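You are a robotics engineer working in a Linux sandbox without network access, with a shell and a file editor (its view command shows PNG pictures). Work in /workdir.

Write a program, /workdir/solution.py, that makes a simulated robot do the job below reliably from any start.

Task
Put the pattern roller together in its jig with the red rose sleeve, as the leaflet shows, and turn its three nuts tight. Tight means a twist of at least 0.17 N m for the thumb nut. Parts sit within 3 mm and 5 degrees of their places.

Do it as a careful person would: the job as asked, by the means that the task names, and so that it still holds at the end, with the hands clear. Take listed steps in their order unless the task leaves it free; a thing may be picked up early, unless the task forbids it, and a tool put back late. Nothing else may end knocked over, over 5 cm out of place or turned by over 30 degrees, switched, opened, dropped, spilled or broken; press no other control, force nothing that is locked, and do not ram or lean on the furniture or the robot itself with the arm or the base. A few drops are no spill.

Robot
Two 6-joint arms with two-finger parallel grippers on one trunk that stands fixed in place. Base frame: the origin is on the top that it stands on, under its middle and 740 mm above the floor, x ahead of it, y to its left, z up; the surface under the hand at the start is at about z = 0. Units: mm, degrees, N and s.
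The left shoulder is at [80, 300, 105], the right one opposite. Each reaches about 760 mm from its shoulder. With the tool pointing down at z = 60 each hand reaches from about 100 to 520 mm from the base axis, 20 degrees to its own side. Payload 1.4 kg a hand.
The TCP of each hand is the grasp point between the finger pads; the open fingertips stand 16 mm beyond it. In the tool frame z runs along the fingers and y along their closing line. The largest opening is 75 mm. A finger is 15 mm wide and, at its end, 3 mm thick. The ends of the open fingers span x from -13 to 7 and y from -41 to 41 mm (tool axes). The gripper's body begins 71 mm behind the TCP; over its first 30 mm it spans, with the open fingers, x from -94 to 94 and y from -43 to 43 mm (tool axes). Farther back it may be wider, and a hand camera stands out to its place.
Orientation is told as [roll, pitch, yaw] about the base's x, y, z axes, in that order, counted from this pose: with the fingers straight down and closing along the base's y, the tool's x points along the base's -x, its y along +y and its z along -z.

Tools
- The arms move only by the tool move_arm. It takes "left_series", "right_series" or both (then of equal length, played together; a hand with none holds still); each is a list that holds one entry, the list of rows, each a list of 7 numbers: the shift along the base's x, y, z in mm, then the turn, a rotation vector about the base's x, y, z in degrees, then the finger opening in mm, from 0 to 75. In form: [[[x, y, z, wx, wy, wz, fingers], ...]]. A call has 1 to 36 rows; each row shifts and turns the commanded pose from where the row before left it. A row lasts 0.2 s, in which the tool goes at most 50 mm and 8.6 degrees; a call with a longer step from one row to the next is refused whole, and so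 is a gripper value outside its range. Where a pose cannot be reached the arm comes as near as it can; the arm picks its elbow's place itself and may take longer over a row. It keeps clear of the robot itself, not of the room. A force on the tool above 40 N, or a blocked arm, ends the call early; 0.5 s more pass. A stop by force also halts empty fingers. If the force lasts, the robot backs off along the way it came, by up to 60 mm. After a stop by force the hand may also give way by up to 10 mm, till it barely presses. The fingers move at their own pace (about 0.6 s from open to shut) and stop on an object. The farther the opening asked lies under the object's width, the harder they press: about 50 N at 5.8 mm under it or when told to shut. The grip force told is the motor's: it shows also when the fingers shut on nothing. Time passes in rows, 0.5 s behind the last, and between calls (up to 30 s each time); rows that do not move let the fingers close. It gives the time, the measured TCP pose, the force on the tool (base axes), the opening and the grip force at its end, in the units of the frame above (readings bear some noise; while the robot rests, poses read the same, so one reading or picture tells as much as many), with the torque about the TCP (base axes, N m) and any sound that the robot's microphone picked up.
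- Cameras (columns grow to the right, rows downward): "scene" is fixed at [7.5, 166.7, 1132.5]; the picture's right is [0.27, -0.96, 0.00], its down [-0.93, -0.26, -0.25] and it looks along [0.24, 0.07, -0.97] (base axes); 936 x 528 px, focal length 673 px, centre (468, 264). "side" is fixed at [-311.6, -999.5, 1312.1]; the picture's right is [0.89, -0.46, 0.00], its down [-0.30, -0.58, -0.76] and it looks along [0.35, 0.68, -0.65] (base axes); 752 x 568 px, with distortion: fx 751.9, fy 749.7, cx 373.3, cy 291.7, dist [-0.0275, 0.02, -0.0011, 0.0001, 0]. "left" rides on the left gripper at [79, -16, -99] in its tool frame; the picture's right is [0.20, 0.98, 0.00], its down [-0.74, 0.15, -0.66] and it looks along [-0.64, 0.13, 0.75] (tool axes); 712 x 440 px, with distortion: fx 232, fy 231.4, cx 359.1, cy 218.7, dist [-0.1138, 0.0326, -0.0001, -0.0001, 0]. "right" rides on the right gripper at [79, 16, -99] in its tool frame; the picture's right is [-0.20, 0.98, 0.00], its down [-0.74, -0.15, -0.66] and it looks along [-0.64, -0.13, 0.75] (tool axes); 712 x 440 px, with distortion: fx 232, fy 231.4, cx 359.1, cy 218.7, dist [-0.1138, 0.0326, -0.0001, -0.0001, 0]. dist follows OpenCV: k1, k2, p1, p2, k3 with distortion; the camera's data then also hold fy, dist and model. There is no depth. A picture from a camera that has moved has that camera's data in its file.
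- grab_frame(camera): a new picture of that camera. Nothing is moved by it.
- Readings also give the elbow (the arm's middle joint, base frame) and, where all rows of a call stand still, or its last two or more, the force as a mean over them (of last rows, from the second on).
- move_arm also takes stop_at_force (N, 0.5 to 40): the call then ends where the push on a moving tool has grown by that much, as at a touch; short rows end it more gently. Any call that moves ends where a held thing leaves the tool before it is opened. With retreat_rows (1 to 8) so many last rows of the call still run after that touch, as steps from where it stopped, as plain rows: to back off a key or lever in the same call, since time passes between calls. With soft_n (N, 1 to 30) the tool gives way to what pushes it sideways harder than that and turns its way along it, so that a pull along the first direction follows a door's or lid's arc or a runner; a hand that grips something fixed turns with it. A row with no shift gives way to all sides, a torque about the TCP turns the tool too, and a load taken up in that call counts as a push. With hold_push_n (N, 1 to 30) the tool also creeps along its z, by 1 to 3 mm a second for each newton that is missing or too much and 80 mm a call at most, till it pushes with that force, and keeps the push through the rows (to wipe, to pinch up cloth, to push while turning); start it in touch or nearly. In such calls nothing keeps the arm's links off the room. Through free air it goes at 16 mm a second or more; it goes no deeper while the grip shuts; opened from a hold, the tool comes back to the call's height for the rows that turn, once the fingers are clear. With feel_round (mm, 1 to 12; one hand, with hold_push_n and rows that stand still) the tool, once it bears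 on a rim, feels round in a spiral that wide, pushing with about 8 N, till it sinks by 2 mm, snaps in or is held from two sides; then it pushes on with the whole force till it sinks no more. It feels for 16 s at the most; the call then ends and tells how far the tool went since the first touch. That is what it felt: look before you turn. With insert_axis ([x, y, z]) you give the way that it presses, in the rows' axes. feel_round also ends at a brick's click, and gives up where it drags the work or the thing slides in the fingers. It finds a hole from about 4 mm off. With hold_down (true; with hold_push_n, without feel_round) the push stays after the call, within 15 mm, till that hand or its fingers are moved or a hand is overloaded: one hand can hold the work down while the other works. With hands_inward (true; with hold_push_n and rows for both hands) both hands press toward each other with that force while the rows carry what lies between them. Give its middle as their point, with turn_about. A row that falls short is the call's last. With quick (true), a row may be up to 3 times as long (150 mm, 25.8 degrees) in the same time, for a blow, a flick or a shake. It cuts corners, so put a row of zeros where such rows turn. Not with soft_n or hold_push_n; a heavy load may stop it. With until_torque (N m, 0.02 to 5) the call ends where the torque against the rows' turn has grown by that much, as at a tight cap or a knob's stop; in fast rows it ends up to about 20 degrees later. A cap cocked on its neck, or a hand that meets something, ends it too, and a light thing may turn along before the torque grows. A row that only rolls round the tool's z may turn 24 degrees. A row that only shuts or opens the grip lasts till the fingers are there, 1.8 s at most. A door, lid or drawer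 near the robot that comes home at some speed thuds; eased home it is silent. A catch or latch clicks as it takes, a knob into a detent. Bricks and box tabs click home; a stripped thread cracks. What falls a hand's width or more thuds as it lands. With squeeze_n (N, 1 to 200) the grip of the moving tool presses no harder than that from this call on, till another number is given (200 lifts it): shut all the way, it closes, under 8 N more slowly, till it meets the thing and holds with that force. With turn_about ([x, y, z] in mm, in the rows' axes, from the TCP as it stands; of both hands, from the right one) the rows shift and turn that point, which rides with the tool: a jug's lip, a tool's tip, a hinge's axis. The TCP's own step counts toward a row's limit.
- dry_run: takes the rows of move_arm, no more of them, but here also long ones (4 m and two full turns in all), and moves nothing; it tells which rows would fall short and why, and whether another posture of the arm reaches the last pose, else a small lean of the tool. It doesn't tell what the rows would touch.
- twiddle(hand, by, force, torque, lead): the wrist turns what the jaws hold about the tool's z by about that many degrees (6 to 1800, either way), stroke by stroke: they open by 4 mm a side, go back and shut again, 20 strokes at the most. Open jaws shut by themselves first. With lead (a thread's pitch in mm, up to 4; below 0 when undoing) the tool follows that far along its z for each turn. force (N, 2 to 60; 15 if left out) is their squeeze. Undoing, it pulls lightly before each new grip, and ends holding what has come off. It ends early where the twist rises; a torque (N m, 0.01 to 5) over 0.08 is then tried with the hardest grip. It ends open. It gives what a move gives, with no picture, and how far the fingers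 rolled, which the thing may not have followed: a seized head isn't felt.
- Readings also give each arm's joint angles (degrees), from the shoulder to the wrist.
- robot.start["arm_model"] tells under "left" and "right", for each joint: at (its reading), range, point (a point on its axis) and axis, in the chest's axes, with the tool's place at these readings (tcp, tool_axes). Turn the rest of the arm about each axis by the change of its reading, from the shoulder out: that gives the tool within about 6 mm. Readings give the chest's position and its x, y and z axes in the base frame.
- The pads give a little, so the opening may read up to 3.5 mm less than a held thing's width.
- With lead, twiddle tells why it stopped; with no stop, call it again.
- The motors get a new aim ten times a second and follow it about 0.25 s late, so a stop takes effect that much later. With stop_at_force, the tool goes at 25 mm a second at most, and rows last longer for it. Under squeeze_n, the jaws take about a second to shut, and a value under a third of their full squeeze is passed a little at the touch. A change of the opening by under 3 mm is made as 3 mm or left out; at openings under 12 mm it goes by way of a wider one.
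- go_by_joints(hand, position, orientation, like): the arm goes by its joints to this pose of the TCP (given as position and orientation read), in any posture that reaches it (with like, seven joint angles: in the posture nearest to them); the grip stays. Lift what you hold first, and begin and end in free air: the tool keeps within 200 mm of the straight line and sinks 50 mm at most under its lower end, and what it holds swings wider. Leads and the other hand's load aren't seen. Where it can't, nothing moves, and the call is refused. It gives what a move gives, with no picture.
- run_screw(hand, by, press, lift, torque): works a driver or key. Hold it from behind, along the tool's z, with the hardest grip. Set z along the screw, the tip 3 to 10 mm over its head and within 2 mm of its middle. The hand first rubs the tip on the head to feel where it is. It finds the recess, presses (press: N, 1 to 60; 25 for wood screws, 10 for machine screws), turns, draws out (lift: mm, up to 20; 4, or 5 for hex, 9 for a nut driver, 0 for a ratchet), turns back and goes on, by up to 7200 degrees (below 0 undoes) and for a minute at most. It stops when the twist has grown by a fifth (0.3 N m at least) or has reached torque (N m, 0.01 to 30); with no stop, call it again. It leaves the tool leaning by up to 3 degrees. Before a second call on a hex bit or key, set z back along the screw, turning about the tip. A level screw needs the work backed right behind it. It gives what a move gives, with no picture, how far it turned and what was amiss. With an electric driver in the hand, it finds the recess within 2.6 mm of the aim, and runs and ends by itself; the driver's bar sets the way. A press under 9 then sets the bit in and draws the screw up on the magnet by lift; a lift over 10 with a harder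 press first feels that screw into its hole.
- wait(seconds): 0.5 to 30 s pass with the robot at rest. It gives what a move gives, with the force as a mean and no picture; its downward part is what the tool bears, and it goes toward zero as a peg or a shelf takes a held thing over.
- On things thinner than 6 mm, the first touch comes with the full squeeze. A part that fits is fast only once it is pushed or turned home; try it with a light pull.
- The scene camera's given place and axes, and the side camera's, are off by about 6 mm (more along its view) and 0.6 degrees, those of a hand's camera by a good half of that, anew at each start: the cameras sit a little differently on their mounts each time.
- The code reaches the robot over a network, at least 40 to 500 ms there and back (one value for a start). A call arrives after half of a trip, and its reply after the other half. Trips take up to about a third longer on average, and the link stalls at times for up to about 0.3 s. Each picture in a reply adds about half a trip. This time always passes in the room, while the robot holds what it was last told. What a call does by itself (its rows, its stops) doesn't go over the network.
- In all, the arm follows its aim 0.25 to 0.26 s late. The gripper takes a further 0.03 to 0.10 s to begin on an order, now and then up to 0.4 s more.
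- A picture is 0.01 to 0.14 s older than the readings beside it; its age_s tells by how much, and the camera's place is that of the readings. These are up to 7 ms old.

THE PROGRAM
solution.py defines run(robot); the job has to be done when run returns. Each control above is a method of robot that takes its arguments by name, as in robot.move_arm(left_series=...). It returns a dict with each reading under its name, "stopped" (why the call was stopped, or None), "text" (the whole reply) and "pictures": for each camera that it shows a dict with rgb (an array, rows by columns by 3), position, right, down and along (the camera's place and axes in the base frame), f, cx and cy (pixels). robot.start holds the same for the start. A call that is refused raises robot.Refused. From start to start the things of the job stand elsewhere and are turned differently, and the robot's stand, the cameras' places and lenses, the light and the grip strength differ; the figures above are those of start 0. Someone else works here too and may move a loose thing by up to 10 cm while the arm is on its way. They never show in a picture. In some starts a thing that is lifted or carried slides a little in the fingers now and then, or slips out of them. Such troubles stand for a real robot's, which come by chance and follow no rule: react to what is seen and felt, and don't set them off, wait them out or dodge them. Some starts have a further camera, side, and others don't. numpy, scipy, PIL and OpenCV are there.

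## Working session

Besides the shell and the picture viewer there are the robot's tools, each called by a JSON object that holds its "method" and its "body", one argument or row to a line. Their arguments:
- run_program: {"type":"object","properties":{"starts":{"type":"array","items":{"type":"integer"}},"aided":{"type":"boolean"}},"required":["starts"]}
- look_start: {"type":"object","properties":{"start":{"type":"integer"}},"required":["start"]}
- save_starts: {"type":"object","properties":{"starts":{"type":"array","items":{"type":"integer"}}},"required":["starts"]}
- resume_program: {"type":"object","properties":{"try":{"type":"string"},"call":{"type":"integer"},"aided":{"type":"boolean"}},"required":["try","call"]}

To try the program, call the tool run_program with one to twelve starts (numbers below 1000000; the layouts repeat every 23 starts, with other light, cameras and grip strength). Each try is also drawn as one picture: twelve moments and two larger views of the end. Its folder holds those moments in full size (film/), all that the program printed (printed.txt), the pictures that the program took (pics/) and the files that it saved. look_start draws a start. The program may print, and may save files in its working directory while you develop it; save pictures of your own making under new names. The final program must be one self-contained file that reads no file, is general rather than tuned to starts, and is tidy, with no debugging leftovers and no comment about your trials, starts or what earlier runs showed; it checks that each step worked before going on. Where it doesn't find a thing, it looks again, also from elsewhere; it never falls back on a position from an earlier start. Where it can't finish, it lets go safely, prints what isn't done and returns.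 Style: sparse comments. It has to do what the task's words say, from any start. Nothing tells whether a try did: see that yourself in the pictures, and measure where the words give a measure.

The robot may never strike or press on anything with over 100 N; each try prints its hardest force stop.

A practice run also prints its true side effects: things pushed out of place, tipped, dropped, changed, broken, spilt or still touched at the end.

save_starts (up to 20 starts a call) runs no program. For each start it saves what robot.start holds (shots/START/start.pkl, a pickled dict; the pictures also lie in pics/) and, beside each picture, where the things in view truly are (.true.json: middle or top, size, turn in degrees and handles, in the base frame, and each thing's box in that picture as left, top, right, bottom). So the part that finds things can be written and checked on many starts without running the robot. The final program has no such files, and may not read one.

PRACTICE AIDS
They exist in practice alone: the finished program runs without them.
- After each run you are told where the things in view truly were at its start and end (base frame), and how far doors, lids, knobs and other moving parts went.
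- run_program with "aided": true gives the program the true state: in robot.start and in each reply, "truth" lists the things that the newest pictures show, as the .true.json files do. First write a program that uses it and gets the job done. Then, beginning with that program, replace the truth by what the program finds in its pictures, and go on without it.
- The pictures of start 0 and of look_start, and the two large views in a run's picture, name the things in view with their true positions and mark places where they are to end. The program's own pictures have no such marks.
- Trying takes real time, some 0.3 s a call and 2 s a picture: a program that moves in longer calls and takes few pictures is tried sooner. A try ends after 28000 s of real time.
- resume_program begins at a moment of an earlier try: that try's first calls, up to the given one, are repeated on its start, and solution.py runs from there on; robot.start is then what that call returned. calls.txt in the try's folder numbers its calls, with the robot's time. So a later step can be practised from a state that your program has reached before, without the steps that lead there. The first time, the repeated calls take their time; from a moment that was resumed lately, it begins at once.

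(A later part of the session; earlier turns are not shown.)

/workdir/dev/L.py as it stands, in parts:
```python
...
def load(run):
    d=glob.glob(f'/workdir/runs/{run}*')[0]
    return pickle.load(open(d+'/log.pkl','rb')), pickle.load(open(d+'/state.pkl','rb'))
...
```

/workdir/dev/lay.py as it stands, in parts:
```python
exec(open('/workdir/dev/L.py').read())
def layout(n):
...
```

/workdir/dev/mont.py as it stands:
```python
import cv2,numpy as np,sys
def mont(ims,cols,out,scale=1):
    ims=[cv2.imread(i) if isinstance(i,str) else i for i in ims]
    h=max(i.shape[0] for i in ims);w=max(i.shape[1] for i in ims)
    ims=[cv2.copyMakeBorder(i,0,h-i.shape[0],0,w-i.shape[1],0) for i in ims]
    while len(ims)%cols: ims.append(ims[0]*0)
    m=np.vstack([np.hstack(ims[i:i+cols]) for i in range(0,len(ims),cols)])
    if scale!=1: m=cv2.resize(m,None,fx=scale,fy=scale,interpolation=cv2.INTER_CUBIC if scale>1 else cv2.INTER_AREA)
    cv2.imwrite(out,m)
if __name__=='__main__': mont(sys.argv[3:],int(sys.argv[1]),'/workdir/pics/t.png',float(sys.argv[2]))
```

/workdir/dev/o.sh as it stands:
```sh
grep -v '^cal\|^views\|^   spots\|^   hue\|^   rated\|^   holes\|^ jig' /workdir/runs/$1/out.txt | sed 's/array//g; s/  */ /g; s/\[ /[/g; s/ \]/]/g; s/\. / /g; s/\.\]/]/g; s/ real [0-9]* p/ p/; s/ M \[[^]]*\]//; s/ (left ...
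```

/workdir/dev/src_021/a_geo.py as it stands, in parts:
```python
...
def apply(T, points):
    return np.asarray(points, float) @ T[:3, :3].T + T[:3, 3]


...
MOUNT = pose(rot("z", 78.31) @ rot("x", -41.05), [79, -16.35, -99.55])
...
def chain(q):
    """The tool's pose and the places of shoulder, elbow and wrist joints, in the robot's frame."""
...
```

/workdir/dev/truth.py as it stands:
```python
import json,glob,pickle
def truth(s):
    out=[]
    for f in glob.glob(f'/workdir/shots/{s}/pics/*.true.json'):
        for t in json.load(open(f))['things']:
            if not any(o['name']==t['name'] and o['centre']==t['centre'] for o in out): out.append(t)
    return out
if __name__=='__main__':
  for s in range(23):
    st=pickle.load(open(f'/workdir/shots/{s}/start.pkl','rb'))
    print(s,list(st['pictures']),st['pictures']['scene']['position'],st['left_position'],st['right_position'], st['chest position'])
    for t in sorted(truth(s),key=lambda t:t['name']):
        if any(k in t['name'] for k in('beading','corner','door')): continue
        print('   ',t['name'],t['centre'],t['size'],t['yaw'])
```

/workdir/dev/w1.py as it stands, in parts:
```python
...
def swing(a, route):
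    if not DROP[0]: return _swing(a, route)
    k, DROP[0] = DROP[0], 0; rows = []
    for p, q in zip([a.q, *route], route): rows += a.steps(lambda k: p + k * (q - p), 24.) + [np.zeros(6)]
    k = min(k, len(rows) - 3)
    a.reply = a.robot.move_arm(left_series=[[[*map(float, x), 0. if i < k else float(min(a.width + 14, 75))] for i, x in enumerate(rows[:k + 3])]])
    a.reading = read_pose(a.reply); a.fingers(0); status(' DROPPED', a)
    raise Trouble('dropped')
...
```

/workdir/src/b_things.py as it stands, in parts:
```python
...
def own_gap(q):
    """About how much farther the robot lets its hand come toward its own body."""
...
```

{"method": "run_program", "body": {
  "starts": [92,93,95,96,98,101,102,104,106,109],
  "aided": true
}}

```text
start 92: the program ran to its end; ended at 506 s after 326 calls; force stops 0; side effects: none; picture: runs/022_start92/film.png
truly, at the start (base frame, mm): wooden core middle [441.0, 454.0, 50.0], turned -51.0 degrees; rose sleeve middle [132.0, 606.0, 48.0], turned 119.0 degrees; foam roller middle [247.0, 632.0, 50.0], turned 160.0 degrees; wooden handle middle [388.0, 349.0, 51.0], turned -28.0 degrees; side plate middle [424.0, 199.0, 18.0], turned -62.0 degrees; thumb nut middle [241.0, 169.0, 7.0], turned -121.0 degrees; thumb nut middle [192.0, 219.0, 7.0], turned -20.0 degrees; thumb nut middle [229.0, 285.0, 7.0], turned -64.0 degrees; roller frame middle [325.0, 350.0, 74.0], turned -90.0 degrees; plate rest middle [424.0, 199.0, 7.0], turned -62.0 degrees; roller leaflet middle [600.0, 333.0, 133.0], turned -92.0 degrees; door leaflet middle [614.0, -340.0, 133.0], turned -90.0 degrees; long beading strip middle [345.0, -118.0, 8.0], turned 0.0 degrees; long beading strip middle [345.0, -70.0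, 8.0], turned 2.0 degrees; corner rose middle [385.0, 50.0, 10.0], turned -87.0 degrees; corner rose middle [450.0, 50.0, 10.0], turned -92.0 degrees
truly, at the end (base frame, mm):

start 93: the program ran to its end; ended at 928 s after 439 calls; force stops 0; side effects: none; picture: runs/022_start93/film.png
truly, at the start (base frame, mm): wooden core middle [430.0, 539.0, 50.0], turned -105.0 degrees; rose sleeve middle [235.0, 439.0, 48.0], turned -138.0 degrees; foam roller middle [441.0, 431.0, 50.0], turned -50.0 degrees; wooden handle middle [215.0, 357.0, 51.0], turned -174.0 degrees; side plate middle [441.0, 267.0, 18.0], turned -107.0 degrees; thumb nut middle [243.0, 243.0, 7.0], turned 33.0 degrees; thumb nut middle [120.0, 153.0, 7.0], turned -113.0 degrees; thumb nut middle [250.0, 142.0, 7.0], turned 99.0 degrees; door leaflet middle [614.0, -340.0, 133.0], turned -90.0 degrees; long beading strip middle [345.0, -118.0, 8.0], turned 0.0 degrees; long beading strip middle [345.0, -70.0, 8.0], turned 2.0 degrees; ribbed sleeve middle [395.0, 620.0, 48.0], turned 0.0 degrees; roller frame middle [325.0, 350.0, 74.0], turned -90.0 degrees; corner rose middle [385.0, -12.0, 10.0], turned -94.0 degrees; corner rose middle [450.0, -12.0, 10.0], turned -85.0 degrees; short beading strip middle [275.0, -10.0, 8.0], turned -88.0 degrees
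truly, at the end (base frame, mm): wooden core middle [447.0, 610.0, 18.0], turned 146.0 degrees; rose sleeve middle [235.0, 439.0, 48.0], turned -138.0 degrees; foam roller middle [441.0, 431.0, 50.0], turned -50.0 degrees; wooden handle middle [213.0, 357.0, 15.0], turned -81.0 degrees; side plate middle [441.0, 267.0, 18.0], turned -107.0 degrees; thumb nut middle [243.0, 243.0, 7.0], turned 33.0 degrees; thumb nut middle [120.0, 153.0, 7.0], turned -113.0 degrees; thumb nut middle [282.0, 649.0, 7.0], turned -14.0 degrees; door leaflet middle [614.0, -340.0, 133.0], turned -90.0 degrees; long beading strip middle [345.0, -118.0, 8.0], turned 0.0 degrees; long beading strip middle [345.0, -70.0, 8.0], turned 2.0 degrees; ribbed sleeve middle [395.0, 620.0, 48.0], turned 0.0 degrees; corner rose middle [385.0, -12.0, 10.0], turned -94.0 degrees; corner rose middle [450.0, -12.0, 10.0], turned -85.0 degrees; short beading strip middle [275.0, -10.0, 8.0], turned -88.0 degrees; roller frame middle [325.0, 350.0, 74.0], turned -90.0 degrees

start 95: the program ran to its end; ended at 597 s after 411 calls; force stops 0; side effects: none; picture: runs/022_start95/film.png
truly, at the start (base frame, mm): wooden core middle [93.0, 464.0, 50.0], turned -13.0 degrees; rose sleeve middle [243.0, 364.0, 48.0], turned 32.0 degrees; foam roller middle [99.0, 677.0, 50.0], turned -13.0 degrees; wooden handle middle [278.0, 529.0, 51.0], turned -81.0 degrees; side plate middle [424.0, 255.0, 18.0], turned -90.0 degrees; thumb nut middle [150.0, 280.0, 7.0], turned 141.0 degrees; thumb nut middle [307.0, 140.0, 7.0], turned 167.0 degrees; thumb nut middle [320.0, 202.0, 7.0], turned 166.0 degrees; plate rest middle [424.0, 255.0, 7.0], turned -90.0 degrees; roller frame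 middle [325.0, 400.0, 74.0], turned -90.0 degrees; door leaflet middle [614.0, -290.0, 133.0], turned -90.0 degrees; corner rose middle [385.0, 100.0, 10.0], turned -87.0 degrees; roller leaflet middle [598.0, 427.0, 133.0], turned -88.0 degrees; corner rose middle [450.0, 100.0, 10.0], turned -92.0 degrees; short beading strip middle [275.0, 95.0, 8.0], turned -91.0 degrees; long beading strip middle [345.0, -68.0, 8.0], turned 0.0 degrees
truly, at the end (base frame, mm):

start 96: the program ran to its end; ended at 503 s after 335 calls; force stops 0; side effects: none; picture: runs/022_start96/film.png
truly, at the start (base frame, mm): wooden core middle [241.0, 373.0, 50.0], turned -121.0 degrees; rose sleeve middle [317.0, 568.0, 48.0], turned -143.0 degrees; foam roller middle [148.0, 583.0, 50.0], turned -41.0 degrees; wooden handle middle [195.0, 300.0, 51.0], turned 109.0 degrees; side plate middle [411.0, 218.0, 18.0], turned -86.0 degrees; thumb nut middle [296.0, 267.0, 7.0], turned -102.0 degrees; thumb nut middle [203.0, 227.0, 7.0], turned 18.0 degrees; thumb nut middle [449.0, 410.0, 7.0], turned 106.0 degrees; plate rest middle [411.0, 218.0, 7.0], turned -86.0 degrees; roller frame middle [325.0, 400.0, 74.0], turned -90.0 degrees; door leaflet middle [614.0, -290.0, 133.0], turned -90.0 degrees; corner rose middle [385.0, 100.0, 10.0], turned -87.0 degrees; corner rose middle [450.0, 100.0, 10.0], turned -92.0 degrees; roller leaflet middle [607.0, 413.0, 133.0], turned -90.0 degrees; short beading strip middle [275.0, 95.0, 8.0], turned -91.0 degrees; long beading strip middle [345.0, -68.0, 8.0], turned 0.0 degrees
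truly, at the end (base frame, mm): wooden core middle [270.0, 659.0, 50.0], turned -17.0 degrees; rose sleeve middle [317.0, 568.0, 48.0], turned -143.0 degrees; foam roller middle [148.0, 583.0, 50.0], turned -41.0 degrees; wooden handle middle [195.0, 300.0, 51.0], turned 109.0 degrees; side plate middle [413.0, 240.0, 18.0], turned -99.0 degrees; thumb nut middle [296.0, 267.0, 7.0], turned -102.0 degrees; thumb nut middle [280.0, 173.0, 7.0], turned 3.0 degrees; thumb nut middle [449.0, 410.0, 7.0], turned 106.0 degrees; short beading strip middle [275.0, 95.0, 8.0], turned -91.0 degrees; door leaflet middle [614.0, -290.0, 133.0], turned -90.0 degrees; corner rose middle [385.0, 100.0, 10.0], turned -87.0 degrees; short beading strip middle [275.0, 40.0, 8.0], turned -88.0 degrees; plate rest middle [411.0, 218.0, 7.0], turned -86.0 degrees; corner rose middle [385.0, 38.0, 10.0], turned -94.0 degrees; corner rose middle [450.0, 100.0, 10.0], turned -92.0 degrees; long beading strip middle [345.0, -20.0, 8.0], turned 2.0 degrees

start 98: the program ran to its end; ended at 777 s after 414 calls; force stops 0; side effects: none; picture: runs/022_start98/film.png
truly, at the start (base frame, mm): wooden core middle [249.0, 229.0, 50.0], turned -76.0 degrees; rose sleeve middle [185.0, 347.0, 48.0], turned -86.0 degrees; foam roller middle [400.0, 305.0, 50.0], turned 155.0 degrees; wooden handle middle [245.0, -60.0, 51.0], turned -12.0 degrees; side plate middle [445.0, 171.0, 18.0], turned -100.0 degrees; thumb nut middle [431.0, -35.0, 7.0], turned 126.0 degrees; thumb nut middle [161.0, 59.0, 7.0], turned 24.0 degrees; thumb nut middle [250.0, 59.0, 7.0], turned 45.0 degrees; long beading strip middle [345.0, -268.0, 8.0], turned 0.0 degrees; long beading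 strip middle [345.0, -220.0, 8.0], turned 2.0 degrees; roller frame middle [325.0, 200.0, 74.0], turned -90.0 degrees; corner rose middle [385.0, -162.0, 10.0], turned -94.0 degrees; plate rest middle [445.0, 171.0, 7.0], turned -100.0 degrees; corner rose middle [450.0, -162.0, 10.0], turned -85.0 degrees; ribbed sleeve middle [395.0, 470.0, 48.0], turned 0.0 degrees; short beading strip middle [275.0, -160.0, 8.0], turned -88.0 degrees
truly, at the end (base frame, mm): wooden core middle [249.0, 229.0, 50.0], turned -76.0 degrees; rose sleeve middle [253.0, 473.0, 48.0], turned -103.0 degrees; foam roller middle [129.0, -73.0, 50.0], turned -40.0 degrees; wooden handle middle [245.0, -60.0, 51.0], turned -12.0 degrees; side plate middle [445.0, 171.0, 18.0], turned -100.0 degrees; thumb nut middle [431.0, -35.0, 7.0], turned 126.0 degrees; thumb nut middle [369.0, -100.0, 12.0], turned -37.0 degrees; thumb nut middle [178.0, 50.0, 7.0], turned 19.0 degrees; long beading strip middle [345.0, -268.0, 8.0], turned 0.0 degrees; long beading strip middle [345.0, -220.0, 8.0], turned 2.0 degrees; corner rose middle [385.0, -162.0, 10.0], turned -94.0 degrees; corner rose middle [450.0, -162.0, 10.0], turned -85.0 degrees; short beading strip middle [275.0, -160.0, 8.0], turned -88.0 degrees; corner rose middle [397.0, -101.0, 10.0], turned -84.0 degrees; corner rose middle [450.0, -100.0, 10.0], turned -92.0 degrees; short beading strip middle [275.0, -105.0, 8.0], turned -91.0 degrees

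start 101: the program ran to its end; ended at 729 s after 369 calls; force stops 0; side effects: none; picture: runs/022_start101/film.png
truly, at the start (base frame, mm): wooden core middle [223.0, 202.0, 50.0], turned -34.0 degrees; rose sleeve middle [445.0, 267.0, 48.0], turned -23.0 degrees; foam roller middle [292.0, 425.0, 50.0], turned -155.0 degrees; wooden handle middle [155.0, 146.0, 51.0], turned 46.0 degrees; side plate middle [439.0, 121.0, 18.0], turned -90.0 degrees; thumb nut middle [247.0, 28.0, 7.0], turned -50.0 degrees; thumb nut middle [385.0, -15.0, 7.0], turned -146.0 degrees; thumb nut middle [361.0, 46.0, 7.0], turned 4.0 degrees; long beading strip middle [345.0, -268.0, 8.0], turned 0.0 degrees; long beading strip middle [345.0, -220.0, 8.0], turned 2.0 degrees; roller frame middle [325.0, 200.0, 74.0], turned -90.0 degrees; corner rose middle [385.0, -162.0, 10.0], turned -94.0 degrees; corner rose middle [450.0, -162.0, 10.0], turned -85.0 degrees; ribbed sleeve middle [395.0, 470.0, 48.0], turned 0.0 degrees; plate rest middle [439.0, 121.0, 7.0], turned -90.0 degrees; corner rose middle [385.0, -100.0, 10.0], turned -87.0 degrees
truly, at the end (base frame, mm): wooden core middle [223.0, 202.0, 50.0], turned -34.0 degrees; rose sleeve middle [445.0, 267.0, 48.0], turned -23.0 degrees; foam roller middle [292.0, 425.0, 50.0], turned -155.0 degrees; wooden handle middle [155.0, 146.0, 51.0], turned 46.0 degrees; side plate middle [400.0, 140.0, 18.0], turned -96.0 degrees; thumb nut middle [247.0, 28.0, 7.0], turned -50.0 degrees; thumb nut middle [336.0, -56.0, 7.0], turned -154.0 degrees; thumb nut middle [151.0, 24.0, 7.0], turned -6.0 degrees; long beading strip middle [345.0, -268.0, 8.0], turned 0.0 degrees; long beading strip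 middle [345.0, -220.0, 8.0], turned 2.0 degrees; corner rose middle [385.0, -162.0, 10.0], turned -94.0 degrees; corner rose middle [450.0, -162.0, 10.0], turned -85.0 degrees; short beading strip middle [275.0, -105.0, 8.0], turned -91.0 degrees; short beading strip middle [275.0, -160.0, 8.0], turned -88.0 degrees; corner rose middle [385.0, -100.0, 10.0], turned -87.0 degrees; corner rose middle [450.0, -100.0, 10.0], turned -92.0 degrees

start 102: the program ran to its end; ended at 731 s after 409 calls; force stops 0; side effects: none; picture: runs/022_start102/film.png
truly, at the start (base frame, mm): wooden core middle [172.0, 72.0, 50.0], turned 131.0 degrees; rose sleeve middle [246.0, 353.0, 48.0], turned 96.0 degrees; foam roller middle [152.0, 521.0, 50.0], turned -157.0 degrees; wooden handle middle [224.0, 273.0, 51.0], turned -42.0 degrees; side plate middle [435.0, 74.0, 18.0], turned -81.0 degrees; thumb nut middle [233.0, -20.0, 7.0], turned -46.0 degrees; thumb nut middle [257.0, 136.0, 7.0], turned 34.0 degrees; thumb nut middle [225.0, 187.0, 7.0], turned 116.0 degrees; long beading strip middle [345.0, -268.0, 8.0], turned 0.0 degrees; roller frame middle [325.0, 200.0, 74.0], turned -90.0 degrees; long beading strip middle [345.0, -220.0, 8.0], turned 2.0 degrees; corner rose middle [385.0, -162.0, 10.0], turned -94.0 degrees; ribbed sleeve middle [395.0, 470.0, 48.0], turned 0.0 degrees; corner rose middle [450.0, -162.0, 10.0], turned -85.0 degrees; roller leaflet middle [602.0, 219.0, 133.0], turned -89.0 degrees; short beading strip middle [275.0, -160.0, 8.0], turned -88.0 degrees
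truly, at the end (base frame, mm):

start 104: the program ran to its end; ended at 643 s after 406 calls; force stops 0; side effects: none; picture: runs/022_start104/film.png
truly, at the start (base frame, mm): wooden core middle [211.0, 505.0, 50.0], turned 124.0 degrees; rose sleeve middle [275.0, 711.0, 48.0], turned -152.0 degrees; foam roller middle [128.0, 474.0, 50.0], turned 71.0 degrees; wooden handle middle [220.0, 307.0, 51.0], turned -171.0 degrees; side plate middle [448.0, 245.0, 18.0], turned -84.0 degrees; thumb nut middle [224.0, 177.0, 7.0], turned -148.0 degrees; thumb nut middle [282.0, 209.0, 7.0], turned 136.0 degrees; thumb nut middle [392.0, 516.0, 7.0], turned -71.0 degrees; plate rest middle [448.0, 245.0, 7.0], turned -84.0 degrees; roller frame middle [325.0, 400.0, 74.0], turned -90.0 degrees; door leaflet middle [614.0, -290.0, 133.0], turned -90.0 degrees; roller leaflet middle [605.0, 377.0, 133.0], turned -92.0 degrees; corner rose middle [385.0, 100.0, 10.0], turned -87.0 degrees; corner rose middle [450.0, 100.0, 10.0], turned -92.0 degrees; long beading strip middle [345.0, -68.0, 8.0], turned 0.0 degrees; short beading strip middle [275.0, 95.0, 8.0], turned -91.0 degrees
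truly, at the end (base frame, mm): wooden core middle [211.0, 505.0, 50.0], turned 124.0 degrees; rose sleeve middle [253.0, 646.0, 48.0], turned 81.0 degrees; foam roller middle [105.0, 598.0, 50.0], turned 79.0 degrees; wooden handle middle [220.0, 307.0, 51.0], turned -171.0 degrees; side plate middle [448.0, 245.0, 18.0], turned -84.0 degrees; thumb nut middle [352.0, 174.0, 7.0], turned 170.0 degrees; thumb nut middle [284.0, 260.0, 7.0], turned 138.0 degrees; thumb nut middle [392.0, 516.0, 7.0], turned -71.0 degrees; corner rose middle [385.0, 100.0, 10.0], turned -87.0 degrees; corner rose middle [450.0, 100.0, 10.0], turned -92.0 degrees; corner rose middle [385.0, 38.0, 10.0], turned -94.0 degrees; short beading strip middle [275.0, 95.0, 8.0], turned -91.0 degrees; door leaflet middle [614.0, -290.0, 133.0], turned -90.0 degrees; corner rose middle [450.0, 38.0, 10.0], turned -85.0 degrees; short beading strip middle [275.0, 40.0, 8.0], turned -88.0 degrees; plate rest middle [448.0, 245.0, 7.0], turned -84.0 degrees

start 106: the program ran to its end; ended at 720 s after 374 calls; force stops 0; side effects: none; picture: runs/022_start106/film.png
truly, at the start (base frame, mm): wooden core middle [317.0, 586.0, 50.0], turned 171.0 degrees; rose sleeve middle [183.0, 730.0, 48.0], turned -180.0 degrees; foam roller middle [430.0, 559.0, 50.0], turned -23.0 degrees; wooden handle middle [168.0, 192.0, 51.0], turned 110.0 degrees; side plate middle [403.0, 216.0, 18.0], turned -89.0 degrees; thumb nut middle [395.0, 433.0, 7.0], turned -6.0 degrees; thumb nut middle [229.0, 368.0, 7.0], turned -56.0 degrees; thumb nut middle [414.0, 342.0, 7.0], turned 145.0 degrees; plate rest middle [403.0, 216.0, 7.0], turned -89.0 degrees; roller frame middle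 [325.0, 400.0, 74.0], turned -90.0 degrees; door leaflet middle [614.0, -290.0, 133.0], turned -90.0 degrees; corner rose middle [385.0, 100.0, 10.0], turned -87.0 degrees; roller leaflet middle [614.0, 400.0, 133.0], turned -90.0 degrees; corner rose middle [450.0, 100.0, 10.0], turned -92.0 degrees; long beading strip middle [345.0, -68.0, 8.0], turned 0.0 degrees; short beading strip middle [275.0, 95.0, 8.0], turned -91.0 degrees
truly, at the end (base frame, mm): wooden core middle [317.0, 586.0, 50.0], turned 171.0 degrees; rose sleeve middle [103.0, 648.0, 48.0], turned -141.0 degrees; foam roller middle [430.0, 559.0, 50.0], turned -23.0 degrees; wooden handle middle [168.0, 192.0, 51.0], turned 110.0 degrees; side plate middle [403.0, 220.0, 18.0], turned -136.0 degrees; thumb nut middle [395.0, 433.0, 7.0], turned -6.0 degrees; thumb nut middle [103.0, 550.0, 7.0], turned -116.0 degrees; thumb nut middle [205.0, 574.0, 7.0], turned 136.0 degrees; door leaflet middle [614.0, -290.0, 133.0], turned -90.0 degrees; ribbed sleeve middle [395.0, 670.0, 48.0], turned 0.0 degrees; long beading strip middle [345.0, -68.0, 8.0], turned 0.0 degrees; roller frame middle [325.0, 400.0, 74.0], turned -90.0 degrees; knob holder middle [435.0, -575.0, 13.0], turned -90.0 degrees; long beading strip middle [345.0, -20.0, 8.0], turned 2.0 degrees; cork block middle [285.0, -575.0, 20.0], turned 2.0 degrees; corner rose middle [385.0, 38.0, 10.0], turned -94.0 degrees

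start 109: the program ran to its end; ended at 719 s after 366 calls; force stops 0; side effects: none; picture: runs/022_start109/film.png
truly, at the start (base frame, mm): wooden core middle [246.0, 439.0, 50.0], turned 177.0 degrees; rose sleeve middle [279.0, 571.0, 48.0], turned 60.0 degrees; foam roller middle [429.0, 564.0, 50.0], turned -171.0 degrees; wooden handle middle [239.0, 259.0, 51.0], turned -176.0 degrees; side plate middle [453.0, 282.0, 18.0], turned -90.0 degrees; thumb nut middle [419.0, 412.0, 7.0], turned 3.0 degrees; thumb nut middle [327.0, 224.0, 7.0], turned 136.0 degrees; thumb nut middle [388.0, 337.0, 7.0], turned 92.0 degrees; plate rest middle [453.0, 282.0, 7.0], turned -90.0 degrees; roller frame middle [325.0, 400.0, 74.0], turned -90.0 degrees; roller leaflet middle [600.0, 353.0, 133.0], turned -91.0 degrees; door leaflet middle [614.0, -290.0, 133.0], turned -90.0 degrees; corner rose middle [385.0, 100.0, 10.0], turned -87.0 degrees; corner rose middle [450.0, 100.0, 10.0], turned -92.0 degrees; short beading strip middle [275.0, 95.0, 8.0], turned -91.0 degrees; long beading strip middle [345.0, -68.0, 8.0], turned 0.0 degrees
truly, at the end (base frame, mm): wooden core middle [246.0, 439.0, 50.0], turned 177.0 degrees; rose sleeve middle [13.0, 671.0, 26.0], turned 173.0 degrees; foam roller middle [254.0, 650.0, 50.0], turned -139.0 degrees; wooden handle middle [239.0, 259.0, 51.0], turned -176.0 degrees; side plate middle [453.0, 282.0, 18.0], turned -90.0 degrees; thumb nut middle [105.0, 602.0, 7.0], turned 48.0 degrees; thumb nut middle [327.0, 224.0, 7.0], turned 136.0 degrees; thumb nut middle [388.0, 337.0, 7.0], turned 92.0 degrees; door leaflet middle [614.0, -290.0, 133.0], turned -90.0 degrees; long beading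 strip middle [345.0, -68.0, 8.0], turned 0.0 degrees; ribbed sleeve middle [395.0, 670.0, 48.0], turned 2.0 degrees; roller frame middle [325.0, 400.0, 74.0], turned -90.0 degrees; knob holder middle [435.0, -575.0, 13.0], turned -90.0 degrees; long beading strip middle [345.0, -20.0, 8.0], turned 2.0 degrees; cork block middle [285.0, -575.0, 20.0], turned 2.0 degrees; corner rose middle [385.0, 38.0, 10.0], turned -94.0 degrees
```

```bash
cd /workdir; for s in 92 93 95 96 98; do echo == $s; sh dev/o.sh 022_start$s 400 | grep 'DROPPED\|TROUBLE\|REGAINED\|LOST\|Error\|Overt\|END' | grep -v DROPPED | sed 's/TROUBLE/!/; s/thumb //; s/wooden //' | cut -c1-150 | uniq -w 30; done
```

```text
== 92
! dropped # 58 t 92.8 T[33 -259 7] 166 180 T[-133 -131 7] -20 0 T[-96 -65 7] -64 0
REGAINED nut T[34 -260 41] 166 180 setbacks 1
! dropped # 119 t 180.4 
REGAINED side plate setbacks 1
! no room to put the side plate down # 153 t 231.6 
REGAINED side plate setbacks 3
! no room to put the side plate down # 155 t 231.6 
LOST side plate
! the side plate is not where it was # 164 t 239.9 
! dropped # 200 t 301.6 
REGAINED nut setbacks 2
! dropped # 258 t 392.9 
! the arm was stopped on its way # 293 t 453.6 
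REGAINED handle setbacks 3
! the arm was stopped on its way # 297 t 456.9 
LOST handle
! no free way for the arm # 301 t 460.0 
LOST nut
END ['core on the frame', 'rose sleeve on the frame', 'foam roller on the frame', 'wooden handle on the frame', 'side plate on the frame', 'nut on the
== 93
! dropped # 60 t 113.4 T[-82 -107 7] 33 0 T[-205 -197 7] -113 0 T[54 -273 7] -29 180
REGAINED nut T[54 -273 43] -29 180 setbacks 1
! dropped # 130 t 237.2 
! can't find the core # 149 t 279.9 
! can't find the core # 168 t 319.7 
! can't find the core # 188 t 365.4 
LOST core
! the nut is not where it was # 215 t 415.4 T[-82 -107 7] 33 0 T[-205 -197 7] -113 0 T[-66 259 7] -54 180
! dropped # 254 t 491.7 T[-82 -107 7] 33 0 T[-205 -197 7] -113 0 T[-43 299 7] -14 0
! the arm was stopped on its way # 277 t 550.2 T[-82 -107 7] 33 0 T[-205 -197 7] -113 0 T[-43 299 7] -14 0
LOST nut
! dropped # 335 t 678.3 T[-112 7 15] -81 90
! can't find the handle # 362 t 741.4 T[-112 7 15] -81 90
! no way to grip the handle # 381 t 780.0 T[-112 7 15] -81 90
! can't find the handle # 408 t 848.2 T[-112 7 15] -81 90
LOST handle
END ['core on the frame', 'rose sleeve on the frame', 'foam roller on the frame', 'wooden handle on the frame', 'side plate on the frame', 'nut on the
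== 95
! dropped # 109 t 111.9 T[-175 -120 7] 141 0 T[-18 -260 7] 167 0 T[84 -232 7] -130 180
REGAINED nut T[84 -233 44] -131 180 setbacks 1
! no room to put the nut down # 144 t 173.9 T[-175 -120 7] 141 0 T[-18 -260 7] 167 0 T[84 -233 44] -131 180
REGAINED nut T[84 -233 44] -131 180 setbacks 3
! no room to put the nut down # 146 t 173.9 T[-175 -120 7] 141 0 T[-18 -260 7] 167 0 T[84 -233 44] -131 180
LOST nut
! dropped # 167 t 208.0 T[-75 178 26] 12 90
REGAINED rose sleeve T[-158 227 102] -99 180 setbacks 1
! dropped # 268 t 357.8 
REGAINED nut setbacks 1
! dropped # 323 t 449.1 
REGAINED side plate setbacks 1
! no room to put the side plate down # 358 t 506.3 
REGAINED side plate setbacks 3
! no room to put the side plate down # 360 t 506.3 
LOST side plate
! no free way for the arm # 376 t 514.3 
! no free way for the arm # 380 t 525.3 
LOST nut
END ['core on the frame', 'rose sleeve on the frame', 'foam roller on the frame', 'wooden handle on the frame', 'side plate on the frame', 'nut on the
== 96
! dropped # 64 t 95.0 T[-29 -133 7] -102 0 T[-97 -182 7] 26 0 T[124 10 7] 106 0
REGAINED nut T[-97 -182 44] 26 0 setbacks 1
! dropped # 124 t 182.7 T[-111 96 19] -164 94
! the arm was stopped on its way # 186 t 292.8 T[-66 250 124] 31 26
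REGAINED core T[-65 249 125] 31 25 setbacks 3
! the arm was stopped on its way # 190 t 295.2 T[-63 247 126] 31 23
LOST core
! no free way for the arm # 194 t 297.8 T[-29 -133 7] -102 0 T[-22 -201 7] 36 0 T[124 10 7] 106 0
LOST nut
! dropped # 233 t 359.6 T[87 -163 18] -98 0
REGAINED side plate T[86 -163 60] -99 1 setbacks 1
! no room to put the side plate down # 267 t 411.2 T[86 -163 60] -99 1
REGAINED side plate T[86 -163 60] -99 1 setbacks 3
! no room to put the side plate down # 269 t 411.2 T[86 -163 60] -99 1
LOST side plate
! dropped # 288 t 434.1 T[-29 -133 7] -102 0 T[37 -223 7] 42 0 T[124 10 7] 106 0
REGAINED nut T[39 -222 44] 43 1 setbacks 1
END ['core on the frame', 'rose sleeve on the frame', 'foam roller on the frame', 'wooden handle on the frame', 'side plate on the frame', 'nut on the
== 98
! dropped # 51 t 103.8 T[106 -235 7] 126 0 T[44 -300 12] -37 90 T[-70 -144 7] 44 0
! can't find the nut # 78 t 162.0 T[106 -235 7] 126 0 T[44 -300 12] -37 90 T[-70 -144 7] 44 0
! can't find the nut # 105 t 224.4 T[106 -235 7] 126 0 T[44 -300 12] -37 90 T[-70 -144 7] 44 0
! can't find the nut # 132 t 277.0 T[106 -235 7] 126 0 T[44 -300 12] -37 90 T[-70 -144 7] 44 0
LOST nut
! dropped # 174 t 358.9 T[-100 134 48] -113 0
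REGAINED rose sleeve T[-100 135 105] -113 0 setbacks 1
! dropped # 242 t 473.5 T[106 -235 7] 126 0 T[44 -300 12] -37 90 T[-23 -204 7] 50 0
! can't find the nut # 270 t 522.6 T[106 -235 7] 126 0 T[44 -300 12] -37 90 T[-23 -204 7] 50 0
REGAINED nut T[-23 -202 41] 50 1 setbacks 2
! dropped # 334 t 640.7 T[141 151 24] 78 90
REGAINED foam roller T[79 176 107] 51 179 setbacks 1
END ['core on the frame', 'rose sleeve on the frame', 'foam roller on the frame', 'wooden handle on the frame', 'side plate on the frame', 'nut on the
```

```bash
cd /workdir; for s in 101 102 104 106 109; do echo == $s; sh dev/o.sh 022_start$s 400 | grep 'DROPPED\|TROUBLE\|REGAINED\|LOST\|Error\|Overt\|END' | grep -v DROPPED | sed 's/TROUBLE/!/; s/thumb //; s/wooden //' | cut -c1-150 | uniq -w 30; done
```

```text
== 101
! the nut is not where it was # 44 t 102.0 T[-78 -172 7] -50 0 T[11 -256 7] -154 0 T[36 -154 7] 4 0
! dropped # 84 t 174.8 T[-78 -172 7] -50 0 T[11 -256 7] -154 0 T[154 -211 7] 179 180
! no way to grip the nut # 137 t 271.6 T[-78 -172 7] -50 0 T[11 -256 7] -154 0 T[-166 -170 12] 68 90
REGAINED nut T[-170 -205 43] -5 0 setbacks 3
! the arm was stopped on its way # 222 t 405.9 T[-78 -172 7] -50 0 T[11 -256 7] -154 0 T[-174 -176 7] -6 0
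LOST nut
! dropped # 259 t 471.5 T[75 -60 18] -96 90
! can't find the side plate # 286 t 535.2 T[75 -60 18] -96 90
LOST side plate
END ['core on the frame', 'rose sleeve on the frame', 'foam roller on the frame', 'wooden handle on the frame', 'side plate on the frame', 'nut on the
== 102
! dropped # 55 t 98.3 T[-92 -220 7] -46 0 T[-68 -64 7] 34 0 T[-76 -137 7] -73 180
REGAINED nut T[-74 -139 42] -73 180 setbacks 1
! dropped # 120 t 199.0 
! can't find the handle # 139 t 235.3 
! can't find the handle # 166 t 286.4 
! can't find the handle # 193 t 332.8 
LOST handle
! dropped # 229 t 391.7 
! can't find the nut # 256 t 442.2 
! can't find the nut # 283 t 496.4 
! can't find the nut # 311 t 552.8 
LOST nut
! dropped # 352 t 633.5 
REGAINED core setbacks 1
END ['core on the frame', 'rose sleeve on the frame', 'foam roller on the frame', 'wooden handle on the frame', 'side plate on the frame', 'nut on the
== 104
! the nut is not where it was # 43 t 77.3 T[-101 -223 7] -148 0 T[-41 -140 7] 138 0 T[67 116 7] -71 0
! dropped # 78 t 133.0 T[-18 -273 7] -131 0 T[-41 -140 7] 138 0 T[67 116 7] -71 0
REGAINED nut T[-20 -272 43] -131 0 setbacks 2
! dropped # 136 t 225.2 T[-45 241 26] 26 90
REGAINED rose sleeve T[-147 270 103] 92 1 setbacks 1
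! dropped # 220 t 339.9 T[-180 301 7] 100 180 T[-41 -140 7] 138 0 T[67 116 7] -71 0
! the arm was stopped on its way # 242 t 389.1 T[-180 301 7] 100 180 T[-41 -140 7] 138 0 T[67 116 7] -71 0
REGAINED nut T[-180 300 42] 101 180 setbacks 2
! dropped # 305 t 489.1 T[-191 88 50] 69 0
REGAINED foam roller T[-190 88 106] 69 0 setbacks 1
! dropped # 359 t 575.1 T[72 -204 7] 180 0 T[-41 -140 7] 138 0 T[67 116 7] -71 0
REGAINED nut T[73 -204 42] 180 1 setbacks 1
END ['core on the frame', 'rose sleeve on the frame', 'foam roller on the frame', 'wooden handle on the frame', 'side plate on the frame', 'nut on the
== 106
! dropped # 52 t 109.6 T[70 33 7] -6 0 T[-104 -17 7] -98 0 T[89 -58 7] 145 0
REGAINED nut T[-105 -18 44] -99 0 setbacks 1
! dropped # 115 t 227.2 T[78 -181 18] -136 0
REGAINED side plate T[78 -180 59] -135 1 setbacks 1
! no room to put the side plate down # 146 t 284.7 T[78 -180 59] -135 1
REGAINED side plate T[78 -180 59] -135 1 setbacks 3
! no room to put the side plate down # 148 t 284.7 T[78 -180 59] -135 1
LOST side plate
! dropped # 164 t 316.4 T[70 33 7] -6 0 T[-61 150 7] -37 0 T[89 -58 7] 145 0
REGAINED nut T[-62 148 43] -37 0 setbacks 1
! the rose sleeve is not where it was # 212 t 405.4 T[-83 257 48] 172 0
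! dropped # 249 t 483.3 T[-66 295 48] -161 0
REGAINED rose sleeve T[-67 293 105] -161 0 setbacks 2
! dropped # 304 t 591.5 T[70 33 7] -6 0 T[-222 150 7] -116 0 T[163 -15 7] 77 0
REGAINED nut T[-72 250 42] 136 0 setbacks 1
END ['core on the frame', 'rose sleeve on the frame', 'foam roller on the frame', 'wooden handle on the frame', 'side plate on the frame', 'nut on the
== 109
! dropped # 52 t 118.1 T[149 17 7] -153 180 T[2 -176 7] 136 0 T[63 -63 7] 92 0
REGAINED nut T[148 17 44] -153 180 setbacks 1
! dropped # 115 t 234.5 
! the rose sleeve is not where it was # 185 t 362.7 
! can't find the rose sleeve # 212 t 421.4 
LOST rose sleeve
! dropped # 317 t 621.6 T[-31 149 7] 18 180 T[2 -176 7] 136 0 T[63 -63 7] 92 0
REGAINED nut T[-33 150 46] 18 180 setbacks 1
END ['core on the frame', 'rose sleeve on the frame', 'foam roller on the frame', 'wooden handle on the frame', 'side plate on the frame', 'nut on the
```

```bash
cd /workdir; for s in 92 93 95 96 98 101 102 104 106 109; do echo == $s; sh dev/o.sh 022_start$s 400 | grep -B3 'was stopped' | grep -v 'survey' | cut -c1-210; done; python3 - <<'E'
import pickle
for s in (92,93,96,101,104):
    L=pickle.load(open(f'/workdir/runs/022_start{s}/log.pkl','rb'))
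    for o in L:
        if o.get('stopped') and 'left the tool' not in o['stopped'] and 'stop_at_force' not in o.get('kw',{}): print(s,o['n'],o['stopped'][:200],o['left_joint angles'],o['left_position'],o['left_wrist_force'])
E
```

```text
== 92
 hold 64 [96 96] [1.2 -0 -0.9 -0 0.2 -0] mid [114.2 -8.4 65.9] 89.2 w 28.2 
 park [-145 175 0] 0 0 [-20.5 7.6 139.4 48.6 150.4 -70.2]
 stop # 293 t 453.6 p [-129.6 176.4 119.1] F [-1.1, -0.6, 4.6] w 28.2 50.3 row 36: the arm was blocked (forearm on something ou
TROUBLE the arm was stopped on its way # 293 t 453.6 
 hold 61 [91 91] [-0.1 -0.1 0.2 0 0.1 0.1] mid [-128.1 181.3 94] 8.8 w 28.2 
 park [-145 175 0] 0 0 [-20.5 7.5 139.4 48.6 150.3 -70.2]
 stop # 295 t 455.2 p [-128.6 176.7 121.1] F [-2.3, -0.4, 6.2] w 28.2 49.6 row 4: the arm was blocked (forearm on something out
TROUBLE the arm was stopped on its way # 295 t 455.2 
--
REGAINED wooden handle setbacks 3
 park [-145 175 0] 0 0 [-20.5 7.5 139.3 48.7 150.4 -70.2]
 stop # 297 t 456.9 p [-127.8 175.8 119.1] F [-3.1, -0.5, 5.1] w 28.2 50.1 row 4: the arm was blocked (forearm on something out
TROUBLE the arm was stopped on its way # 297 t 456.9 
 hold 59 [88 88] [-0.1 0.1 0.1 -0 -0 -0.1] mid [-126.5 181.2 93.5] 9.2 w 28.2 
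 park [-145 175 0] 0 0 [-20.5 7.5 139.3 48.8 150.4 -70.1]
 stop # 299 t 458.4 p [-126.4 176.2 118.2] F [-1.6, 0.6, 4.2] w 28.2 49.8 row 4: the arm was blocked (forearm on something out
TROUBLE the arm was stopped on its way # 299 t 458.4 
== 93
take thumb nut [-43 298.6 -0.2] grip [0 0 19] 0 None 40 [-64.1 33 85.5 61.7 88.7 105] # 275 t 537.7
 stop # 277 t 550.2 p [-44.7 295.1 72.4] F [-1.1, -1.7, -0.1] w 40.0 0.1 row 32: the arm was blocked; the commanded pose is n
TROUBLE the arm was stopped on its way # 277 t 550.2 T[-82 -107 7] 33 0 T[-205 -197 7] -113 0 T[-43 299 7] -14 0
take thumb nut [-42.9 299.1 -0.1] grip [0 0 19] 6 None 40 [-60 39 74.8 61.1 91.8 33.8] # 296 t 589.6
 stop # 298 t 602.7 p [-41.9 297.5 105.2] F [-0.3, -2.5, 0.8] w 40.0 0.0 row 33: the arm was blocked; the commanded pose is n
TROUBLE the arm was stopped on its way # 298 t 602.7 T[-82 -107 7] 33 0 T[-205 -197 7] -113 0 T[-43 299 7] -14 0
== 95
== 96
 hold 76 [91 91] [0.3 -0.4 -0.4 0.1 0.1 0.1] mid [-118.9 276.7 83] 93.5 w 30.0 T[-120 278 80] 71 94
 park [-70 250 0] 0 0 [-86.2 46.7 81.6 73 35.2 61.3]
 stop # 186 t 292.8 p [-67.4 249 132.6] F [0.6, 1.5, -0.8] w 30.0 56.8 row 19: the arm was blocked; the commanded pose is n
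TROUBLE the arm was stopped on its way # 186 t 292.8 T[-66 250 124] 31 26
 hold 71 [86 86] [-0.1 -0.2 -0.7 0 -0.2 0] mid [-67.3 250.6 126.5] 25.3 w 30.0 T[-66 250 124] 31 26
 park [-70 250 0] 0 0 [-86.2 46.8 81.7 73 35.1 61.3]
 stop # 188 t 293.9 p [-66.3 247.8 133.2] F [1.4, -0.9, -0.5] w 30.0 57.2 row 2: the arm was blocked; the commanded pose is no
TROUBLE the arm was stopped on its way # 188 t 293.9 T[-65 249 125] 31 25
--
REGAINED wooden core T[-65 249 125] 31 25 setbacks 3
 park [-70 250 0] 0 0 [-86.2 46.9 81.6 73.1 34.9 61.2]
 stop # 190 t 295.2 p [-64.5 245.9 134.4] F [0.9, -3.3, -0.6] w 30.0 57.0 row 3: the arm was blocked; the commanded pose is no
TROUBLE the arm was stopped on its way # 190 t 295.2 T[-63 247 126] 31 23
 hold 70 [83 83] [0.4 0.7 1.3 -0.2 0.7 -0.3] mid [-64.6 246.3 128.2] 21.7 w 30.0 T[-63 247 127] 31 23
 park [-70 250 0] 0 0 [-86.2 46.4 81.8 72.6 35.4 61.6]
 stop # 192 t 296.3 p [-64.2 244.6 134.3] F [0.9, -5.3, -1.7] w 30.0 57.2 row 2: the arm was blocked (forearm on something out
TROUBLE the arm was stopped on its way # 192 t 296.3 T[-62 246 126] 31 22
== 98
== 101
REGAINED thumb nut T[-170 -205 43] -5 0 setbacks 3
 park [-170 -175 0] 0 0 [71.7 17.7 108.9 53.3 85.8 -5.6]
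 stop # 222 t 405.9 p [-170.8 -173.5 45.8] F [0.9, -0.7, 0.2] w 0.0 37.7 row 3: the held thing left the tool; the commanded p
TROUBLE the arm was stopped on its way # 222 t 405.9 T[-78 -172 7] -50 0 T[11 -256 7] -154 0 T[-174 -176 7] -6 0
== 102
== 104
take thumb nut [-180.1 299.5 -0.1] grip [0 0 19] 0 None 40 [-83.5 33.3 84.4 61.4 92.9 81.5] # 239 t 374.3
 stop # 242 t 389.1 p [-183.1 296.3 66.7] F [-0.6, 0.0, 0.0] w 40.0 0.1 row 7: the arm was blocked (forearm on something out
TROUBLE the arm was stopped on its way # 242 t 389.1 T[-180 301 7] 100 180 T[-41 -140 7] 138 0 T[67 116 7] -71 0
== 106
== 109
92 293 stopped in row 36 (left hand): the arm was blocked (forearm on something outside); the commanded pose is now the measured one [-19.9, -0.2, 0.0, 135.2, 52.4, 151.9, -69.4] [195.9, 525.6, 125.2] [-1.1, -0.6, 4.6]
92 295 stopped in row 4 (left hand): the arm was blocked (forearm on something outside); the commanded pose is now the measured one [-19.8, 0.5, 0.0, 134.5, 53.4, 152.3, -68.4] [197.0, 525.9, 127.2] [-2.3, -0.4, 6.2]
92 297 stopped in row 4 (left hand): the arm was blocked (forearm on something outside); the commanded pose is now the measured one [-19.6, 0.5, 0.0, 134.7, 52.9, 152.0, -68.2] [197.7, 525.0, 125.1] [-3.1, -0.5, 5.1]
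92 299 stopped in row 4 (left hand): the arm was blocked (forearm on something outside); the commanded pose is now the measured one [-19.5, 0.5, 0.0, 134.8, 52.0, 152.2, -68.3] [199.1, 525.4, 124.2] [-1.6, 0.6, 4.2]
93 277 stopped in row 32 (left hand): the arm was blocked; the commanded pose is now the measured one [-64.1, 28.6, 0.0, 80.1, 70.0, 88.4, 104.2] [283.4, 651.5, 76.6] [-1.1, -1.7, -0.1]
93 298 stopped in row 33 (left hand): the arm was blocked; the commanded pose is now the measured one [-59.6, 30.5, 0.0, 68.9, 69.1, 91.6, 33.9] [288.3, 650.5, 108.4] [-0.3, -2.5, 0.8]
96 186 stopped in row 19 (left hand): the arm was blocked; the commanded pose is now the measured one [-80.4, 33.0, 0.0, 71.2, 79.5, 55.3, 64.8] [249.5, 658.6, 138.0] [0.6, 1.5, -0.8]
96 188 stopped in row 2 (left hand): the arm was blocked; the commanded pose is now the measured one [-80.6, 33.2, 0.0, 71.6, 79.7, 54.1, 64.6] [250.6, 657.3, 138.5] [1.4, -0.9, -0.5]
96 190 stopped in row 3 (left hand): the arm was blocked; the commanded pose is now the measured one [-80.7, 33.4, 0.0, 71.9, 80.1, 52.6, 64.2] [252.3, 655.2, 139.6] [0.9, -3.3, -0.6]
96 192 stopped in row 2 (left hand): the arm was blocked (forearm on something outside); the commanded pose is now the measured one [-80.9, 33.6, 0.0, 72.2, 80.3, 51.7, 64.0] [252.6, 653.9, 139.3] [0.9, -5.3, -1.7]
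104 242 stopped in row 7 (left hand): the arm was blocked (forearm on something outside); the commanded pose is now the measured one [-83.8, 29.9, 0.0, 78.7, 69.8, 92.7, 80.8] [138.9, 696.5, 70.5] [-0.6, 0.0, 0.0]
```

```bash
cd /workdir; python3 - <<'E'
import pickle,numpy as np
np.set_printoptions(precision=1,suppress=True,linewidth=200)
exec(open('/workdir/dev/L.py').read())
for s,ns in ((92,(293,297)),(93,(277,298)),(96,(186,192)),(104,(242,))):
    L=pickle.load(open(f'/workdir/runs/022_start{s}/log.pkl','rb')); jig=np.array([t for t in L[0]['truth'] if t['name']=='roller frame'][0]['centre'][:2]+[0.])
    for n in ns:
        o=L[n]; print(s,n,'jig',jig,o['text'][:60].replace('\n',' '),'elbow',o['left_elbow'], len(o['kw']['left_series'][0]))
        q=np.array(o['left_joint angles'])[[0,1,3,4,5,6]]; T,pl=chain(q); print('   joints',pl-jig,'tcp',T[:3,3]-jig, 'cam',(T@MOUNT)[:3,3]-jig, 'body',apply(T,[-94,0,-80])-jig,'own',own_gap(q))
        print('   ',o['text'][-400:].replace('\n',' | '))
E
ls runs/022_start92/film runs/022_start96/film runs/022_start104/film runs/022_start93/film
```

```text
92 293 jig [325. 350.   0.] time: 453.6 left_position: [195.9, 525.6, 125.2] left_orient elbow [78.2, 306.1, 369.1] 36
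   joints [[-246.19  -43.19  105.  ]
 [-247.06  -43.51  369.  ]
 [ -44.27   29.9   238.18]
 [ -53.23   26.66  164.8 ]] tcp [-129.27  175.73  125.17] cam [-137.54  113.51  236.88] body [-65.14  79.82  81.31] own 99.64884479486699
    llow a turn about the tool's z of: [40.0, -200.0] | the left forearm leant on something, up to 47 N | chest position: [0.1, 0.0, 104.9] | chest axes: [[1.0, 0.0, 0.0001], [0.0, 1.0, 0.0002], [-0.0001, -0.0002, 1.0]] | hardest press of base, trunk or arm so far: 39 N | stops so far: 1 | stopped in row 36 (left hand): the arm was blocked (forearm on something outside); the commanded pose is now the measured one
92 297 jig [325. 350.   0.] time: 456.9 left_position: [197.7, 525.0, 125.1] left_orient elbow [80.8, 306.8, 368.9] 4
   joints [[-246.16  -43.29  105.  ]
 [-243.99  -42.52  368.99]
 [ -41.25   29.67  237.42]
 [ -51.07   26.18  164.16]] tcp [-127.56  175.12  124.9 ] cam [-136.1   112.3   236.26] body [-62.8   79.7   80.88] own 101.74178322293756
    allow a turn about the tool's z of: [50.0, -200.0] | the left forearm leant on something, up to 42 N | chest position: [0.1, 0.0, 104.9] | chest axes: [[1.0, 0.0, 0.0002], [0.0, 1.0, 0.0002], [-0.0002, -0.0002, 1.0]] | hardest press of base, trunk or arm so far: 43 N | stops so far: 3 | stopped in row 4 (left hand): the arm was blocked (forearm on something outside); the commanded pose is now the measured one
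93 277 jig [325. 350.   0.] time: 550.2 left_position: [283.4, 651.5, 76.6] left_orienta elbow [123.9, 431.9, 337.0] 32
   joints [[-256.26  -32.01  105.  ]
 [-201.06   81.67  336.79]
 [ -91.29  307.73  315.07]
 [ -90.56  309.24  241.09]] tcp [-41.68 301.67  76.38] cam [ 35.46 300.8  178.69] body [-136.47  320.11  153.26] own 227.23575891786157
    les: [0.3, 24.6, 0.0, 77.1, 77.8, 89.8, 0.3] | right_elbow: [189.9, -298.9, 345.0] | left joints allow a turn about the tool's z of: [230.0, -10.0] | the left forearm leant on something, up to 29 N | chest position: [0.1, 0.1, 105.1] | chest axes: [[1.0, 0.0, 0.0], [0.0, 1.0, 0.0], [0.0, 0.0, 1.0]] | stops so far: 1 | stopped in row 32 (left hand): the arm was blocked; the commanded pose is now the measured one
93 298 jig [325. 350.   0.] time: 602.7 left_position: [288.3, 650.5, 108.4] left_orient elbow [137.9, 433.2, 332.0] 34
   joints [[-254.88  -32.75  105.  ]
 [-187.08   82.82  332.47]
 [ -59.8   299.75  351.65]
 [ -52.34  312.47  279.14]] tcp [-36.46 300.24 108.33] cam [-22.24 205.13 193.02] body [-49.26 377.57 203.69] own 187.76394010220062
    les: [0.3, 24.6, 0.0, 77.1, 77.8, 89.8, 0.3] | right_elbow: [189.9, -298.9, 345.0] | left joints allow a turn about the tool's z of: [160.0, -80.0] | the left forearm leant on something, up to 25 N | chest position: [0.1, 0.1, 105.1] | chest axes: [[1.0, 0.0, 0.0], [0.0, 1.0, 0.0], [0.0, 0.0, 1.0]] | stops so far: 2 | stopped in row 33 (left hand): the arm was blocked; the commanded pose is now the measured one
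96 186 jig [325. 400.   0.] time: 292.8 left_position: [249.5, 658.6, 138.0] left_orient elbow [87.0, 461.1, 326.8] 22
   joints [[-261.66  -80.28  105.  ]
 [-237.69   61.49  326.41]
 [-195.62  310.19  324.48]
 [-196.42  305.48  250.63]] tcp [-75.17 258.55 138.06] cam [-69.24 246.76 265.51] body [-182.18  318.29  152.79] own 195.00962491645362
    es: [0.1, 24.8, 0.0, 72.8, 82.5, 89.9, -0.4] | right_elbow: [191.1, -299.9, 344.9] | left joints allow a turn about the tool's z of: [190.0, -50.0] | the left forearm leant on something, up to 17 N | chest position: [0.0, 0.0, 105.1] | chest axes: [[1.0, 0.0, 0.0], [0.0, 1.0, 0.0], [0.0, 0.0, 1.0]] | stops so far: 1 | stopped in row 19 (left hand): the arm was blocked; the commanded pose is now the measured one
96 192 jig [325. 400.   0.] time: 296.3 left_position: [252.6, 653.9, 139.3] left_orient elbow [85.9, 464.0, 324.8] 5
   joints [[-261.84  -80.25  105.  ]
 [-238.73   64.    324.89]
 [-198.86  312.91  315.92]
 [-200.11  305.15  242.33]] tcp [-72.53 253.89 139.03] cam [-73.89 247.65 267.  ] body [-180.31  313.77  145.01] own 191.50778234053863
    5, 89.9, -0.4] | right_elbow: [191.1, -299.9, 344.9] | left joints allow a turn about the tool's z of: [190.0, -50.0] | the left forearm leant on something, up to 21 N | chest position: [0.0, 0.0, 105.1] | chest axes: [[1.0, 0.0, 0.0], [0.0, 1.0, 0.0], [0.0, 0.0, 1.0]] | stops so far: 4 | stopped in row 2 (left hand): the arm was blocked (forearm on something outside); the commanded pose is now the measured one
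104 242 jig [325. 400.   0.] time: 389.1 left_position: [138.9, 696.5, 70.5] left_orienta elbow [75.9, 451.0, 334.0] 7
   joints [[-262.84  -80.12  105.  ]
 [-248.63   50.71  333.86]
 [-221.48  300.58  312.58]
 [-221.26  302.64  238.61]] tcp [-186.17  296.47   70.37] cam [-101.38  288.11  166.07] body [-273.2   318.67  155.04] own 228.61869774386253
    .0, 89.8, 0.3] | right_elbow: [191.1, -300.0, 345.1] | left joints allow a turn about the tool's z of: [210.0, -30.0] | the left forearm leant on something, up to 23 N | chest position: [0.1, 0.2, 105.2] | chest axes: [[1.0, 0.0, 0.0], [0.0, 1.0, 0.0], [0.0, 0.0, 1.0]] | stops so far: 1 | stopped in row 7 (left hand): the arm was blocked (forearm on something outside); the commanded pose is now the measured one
runs/022_start104/film:
00_0s.png
01_29s.png
02_56s.png
03_89s.png
04_120s.png
05_151s.png
06_201s.png
07_253s.png
08_317s.png
09_422s.png
10_533s.png
11_643s.png

runs/022_start92/film:
00_0s.png
01_29s.png
02_58s.png
03_79s.png
04_108s.png
05_143s.png
06_177s.png
07_226s.png
08_290s.png
09_346s.png
10_429s.png
11_506s.png

runs/022_start93/film:
00_0s.png
01_47s.png
02_76s.png
03_113s.png
04_167s.png
05_214s.png
06_301s.png
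07_376s.png
08_525s.png
09_721s.png
10_810s.png
11_928s.png

runs/022_start96/film:
00_0s.png
01_29s.png
02_53s.png
03_86s.png
04_114s.png
05_149s.png
06_177s.png
07_236s.png
08_293s.png
09_366s.png
10_428s.png
11_503s.png
```

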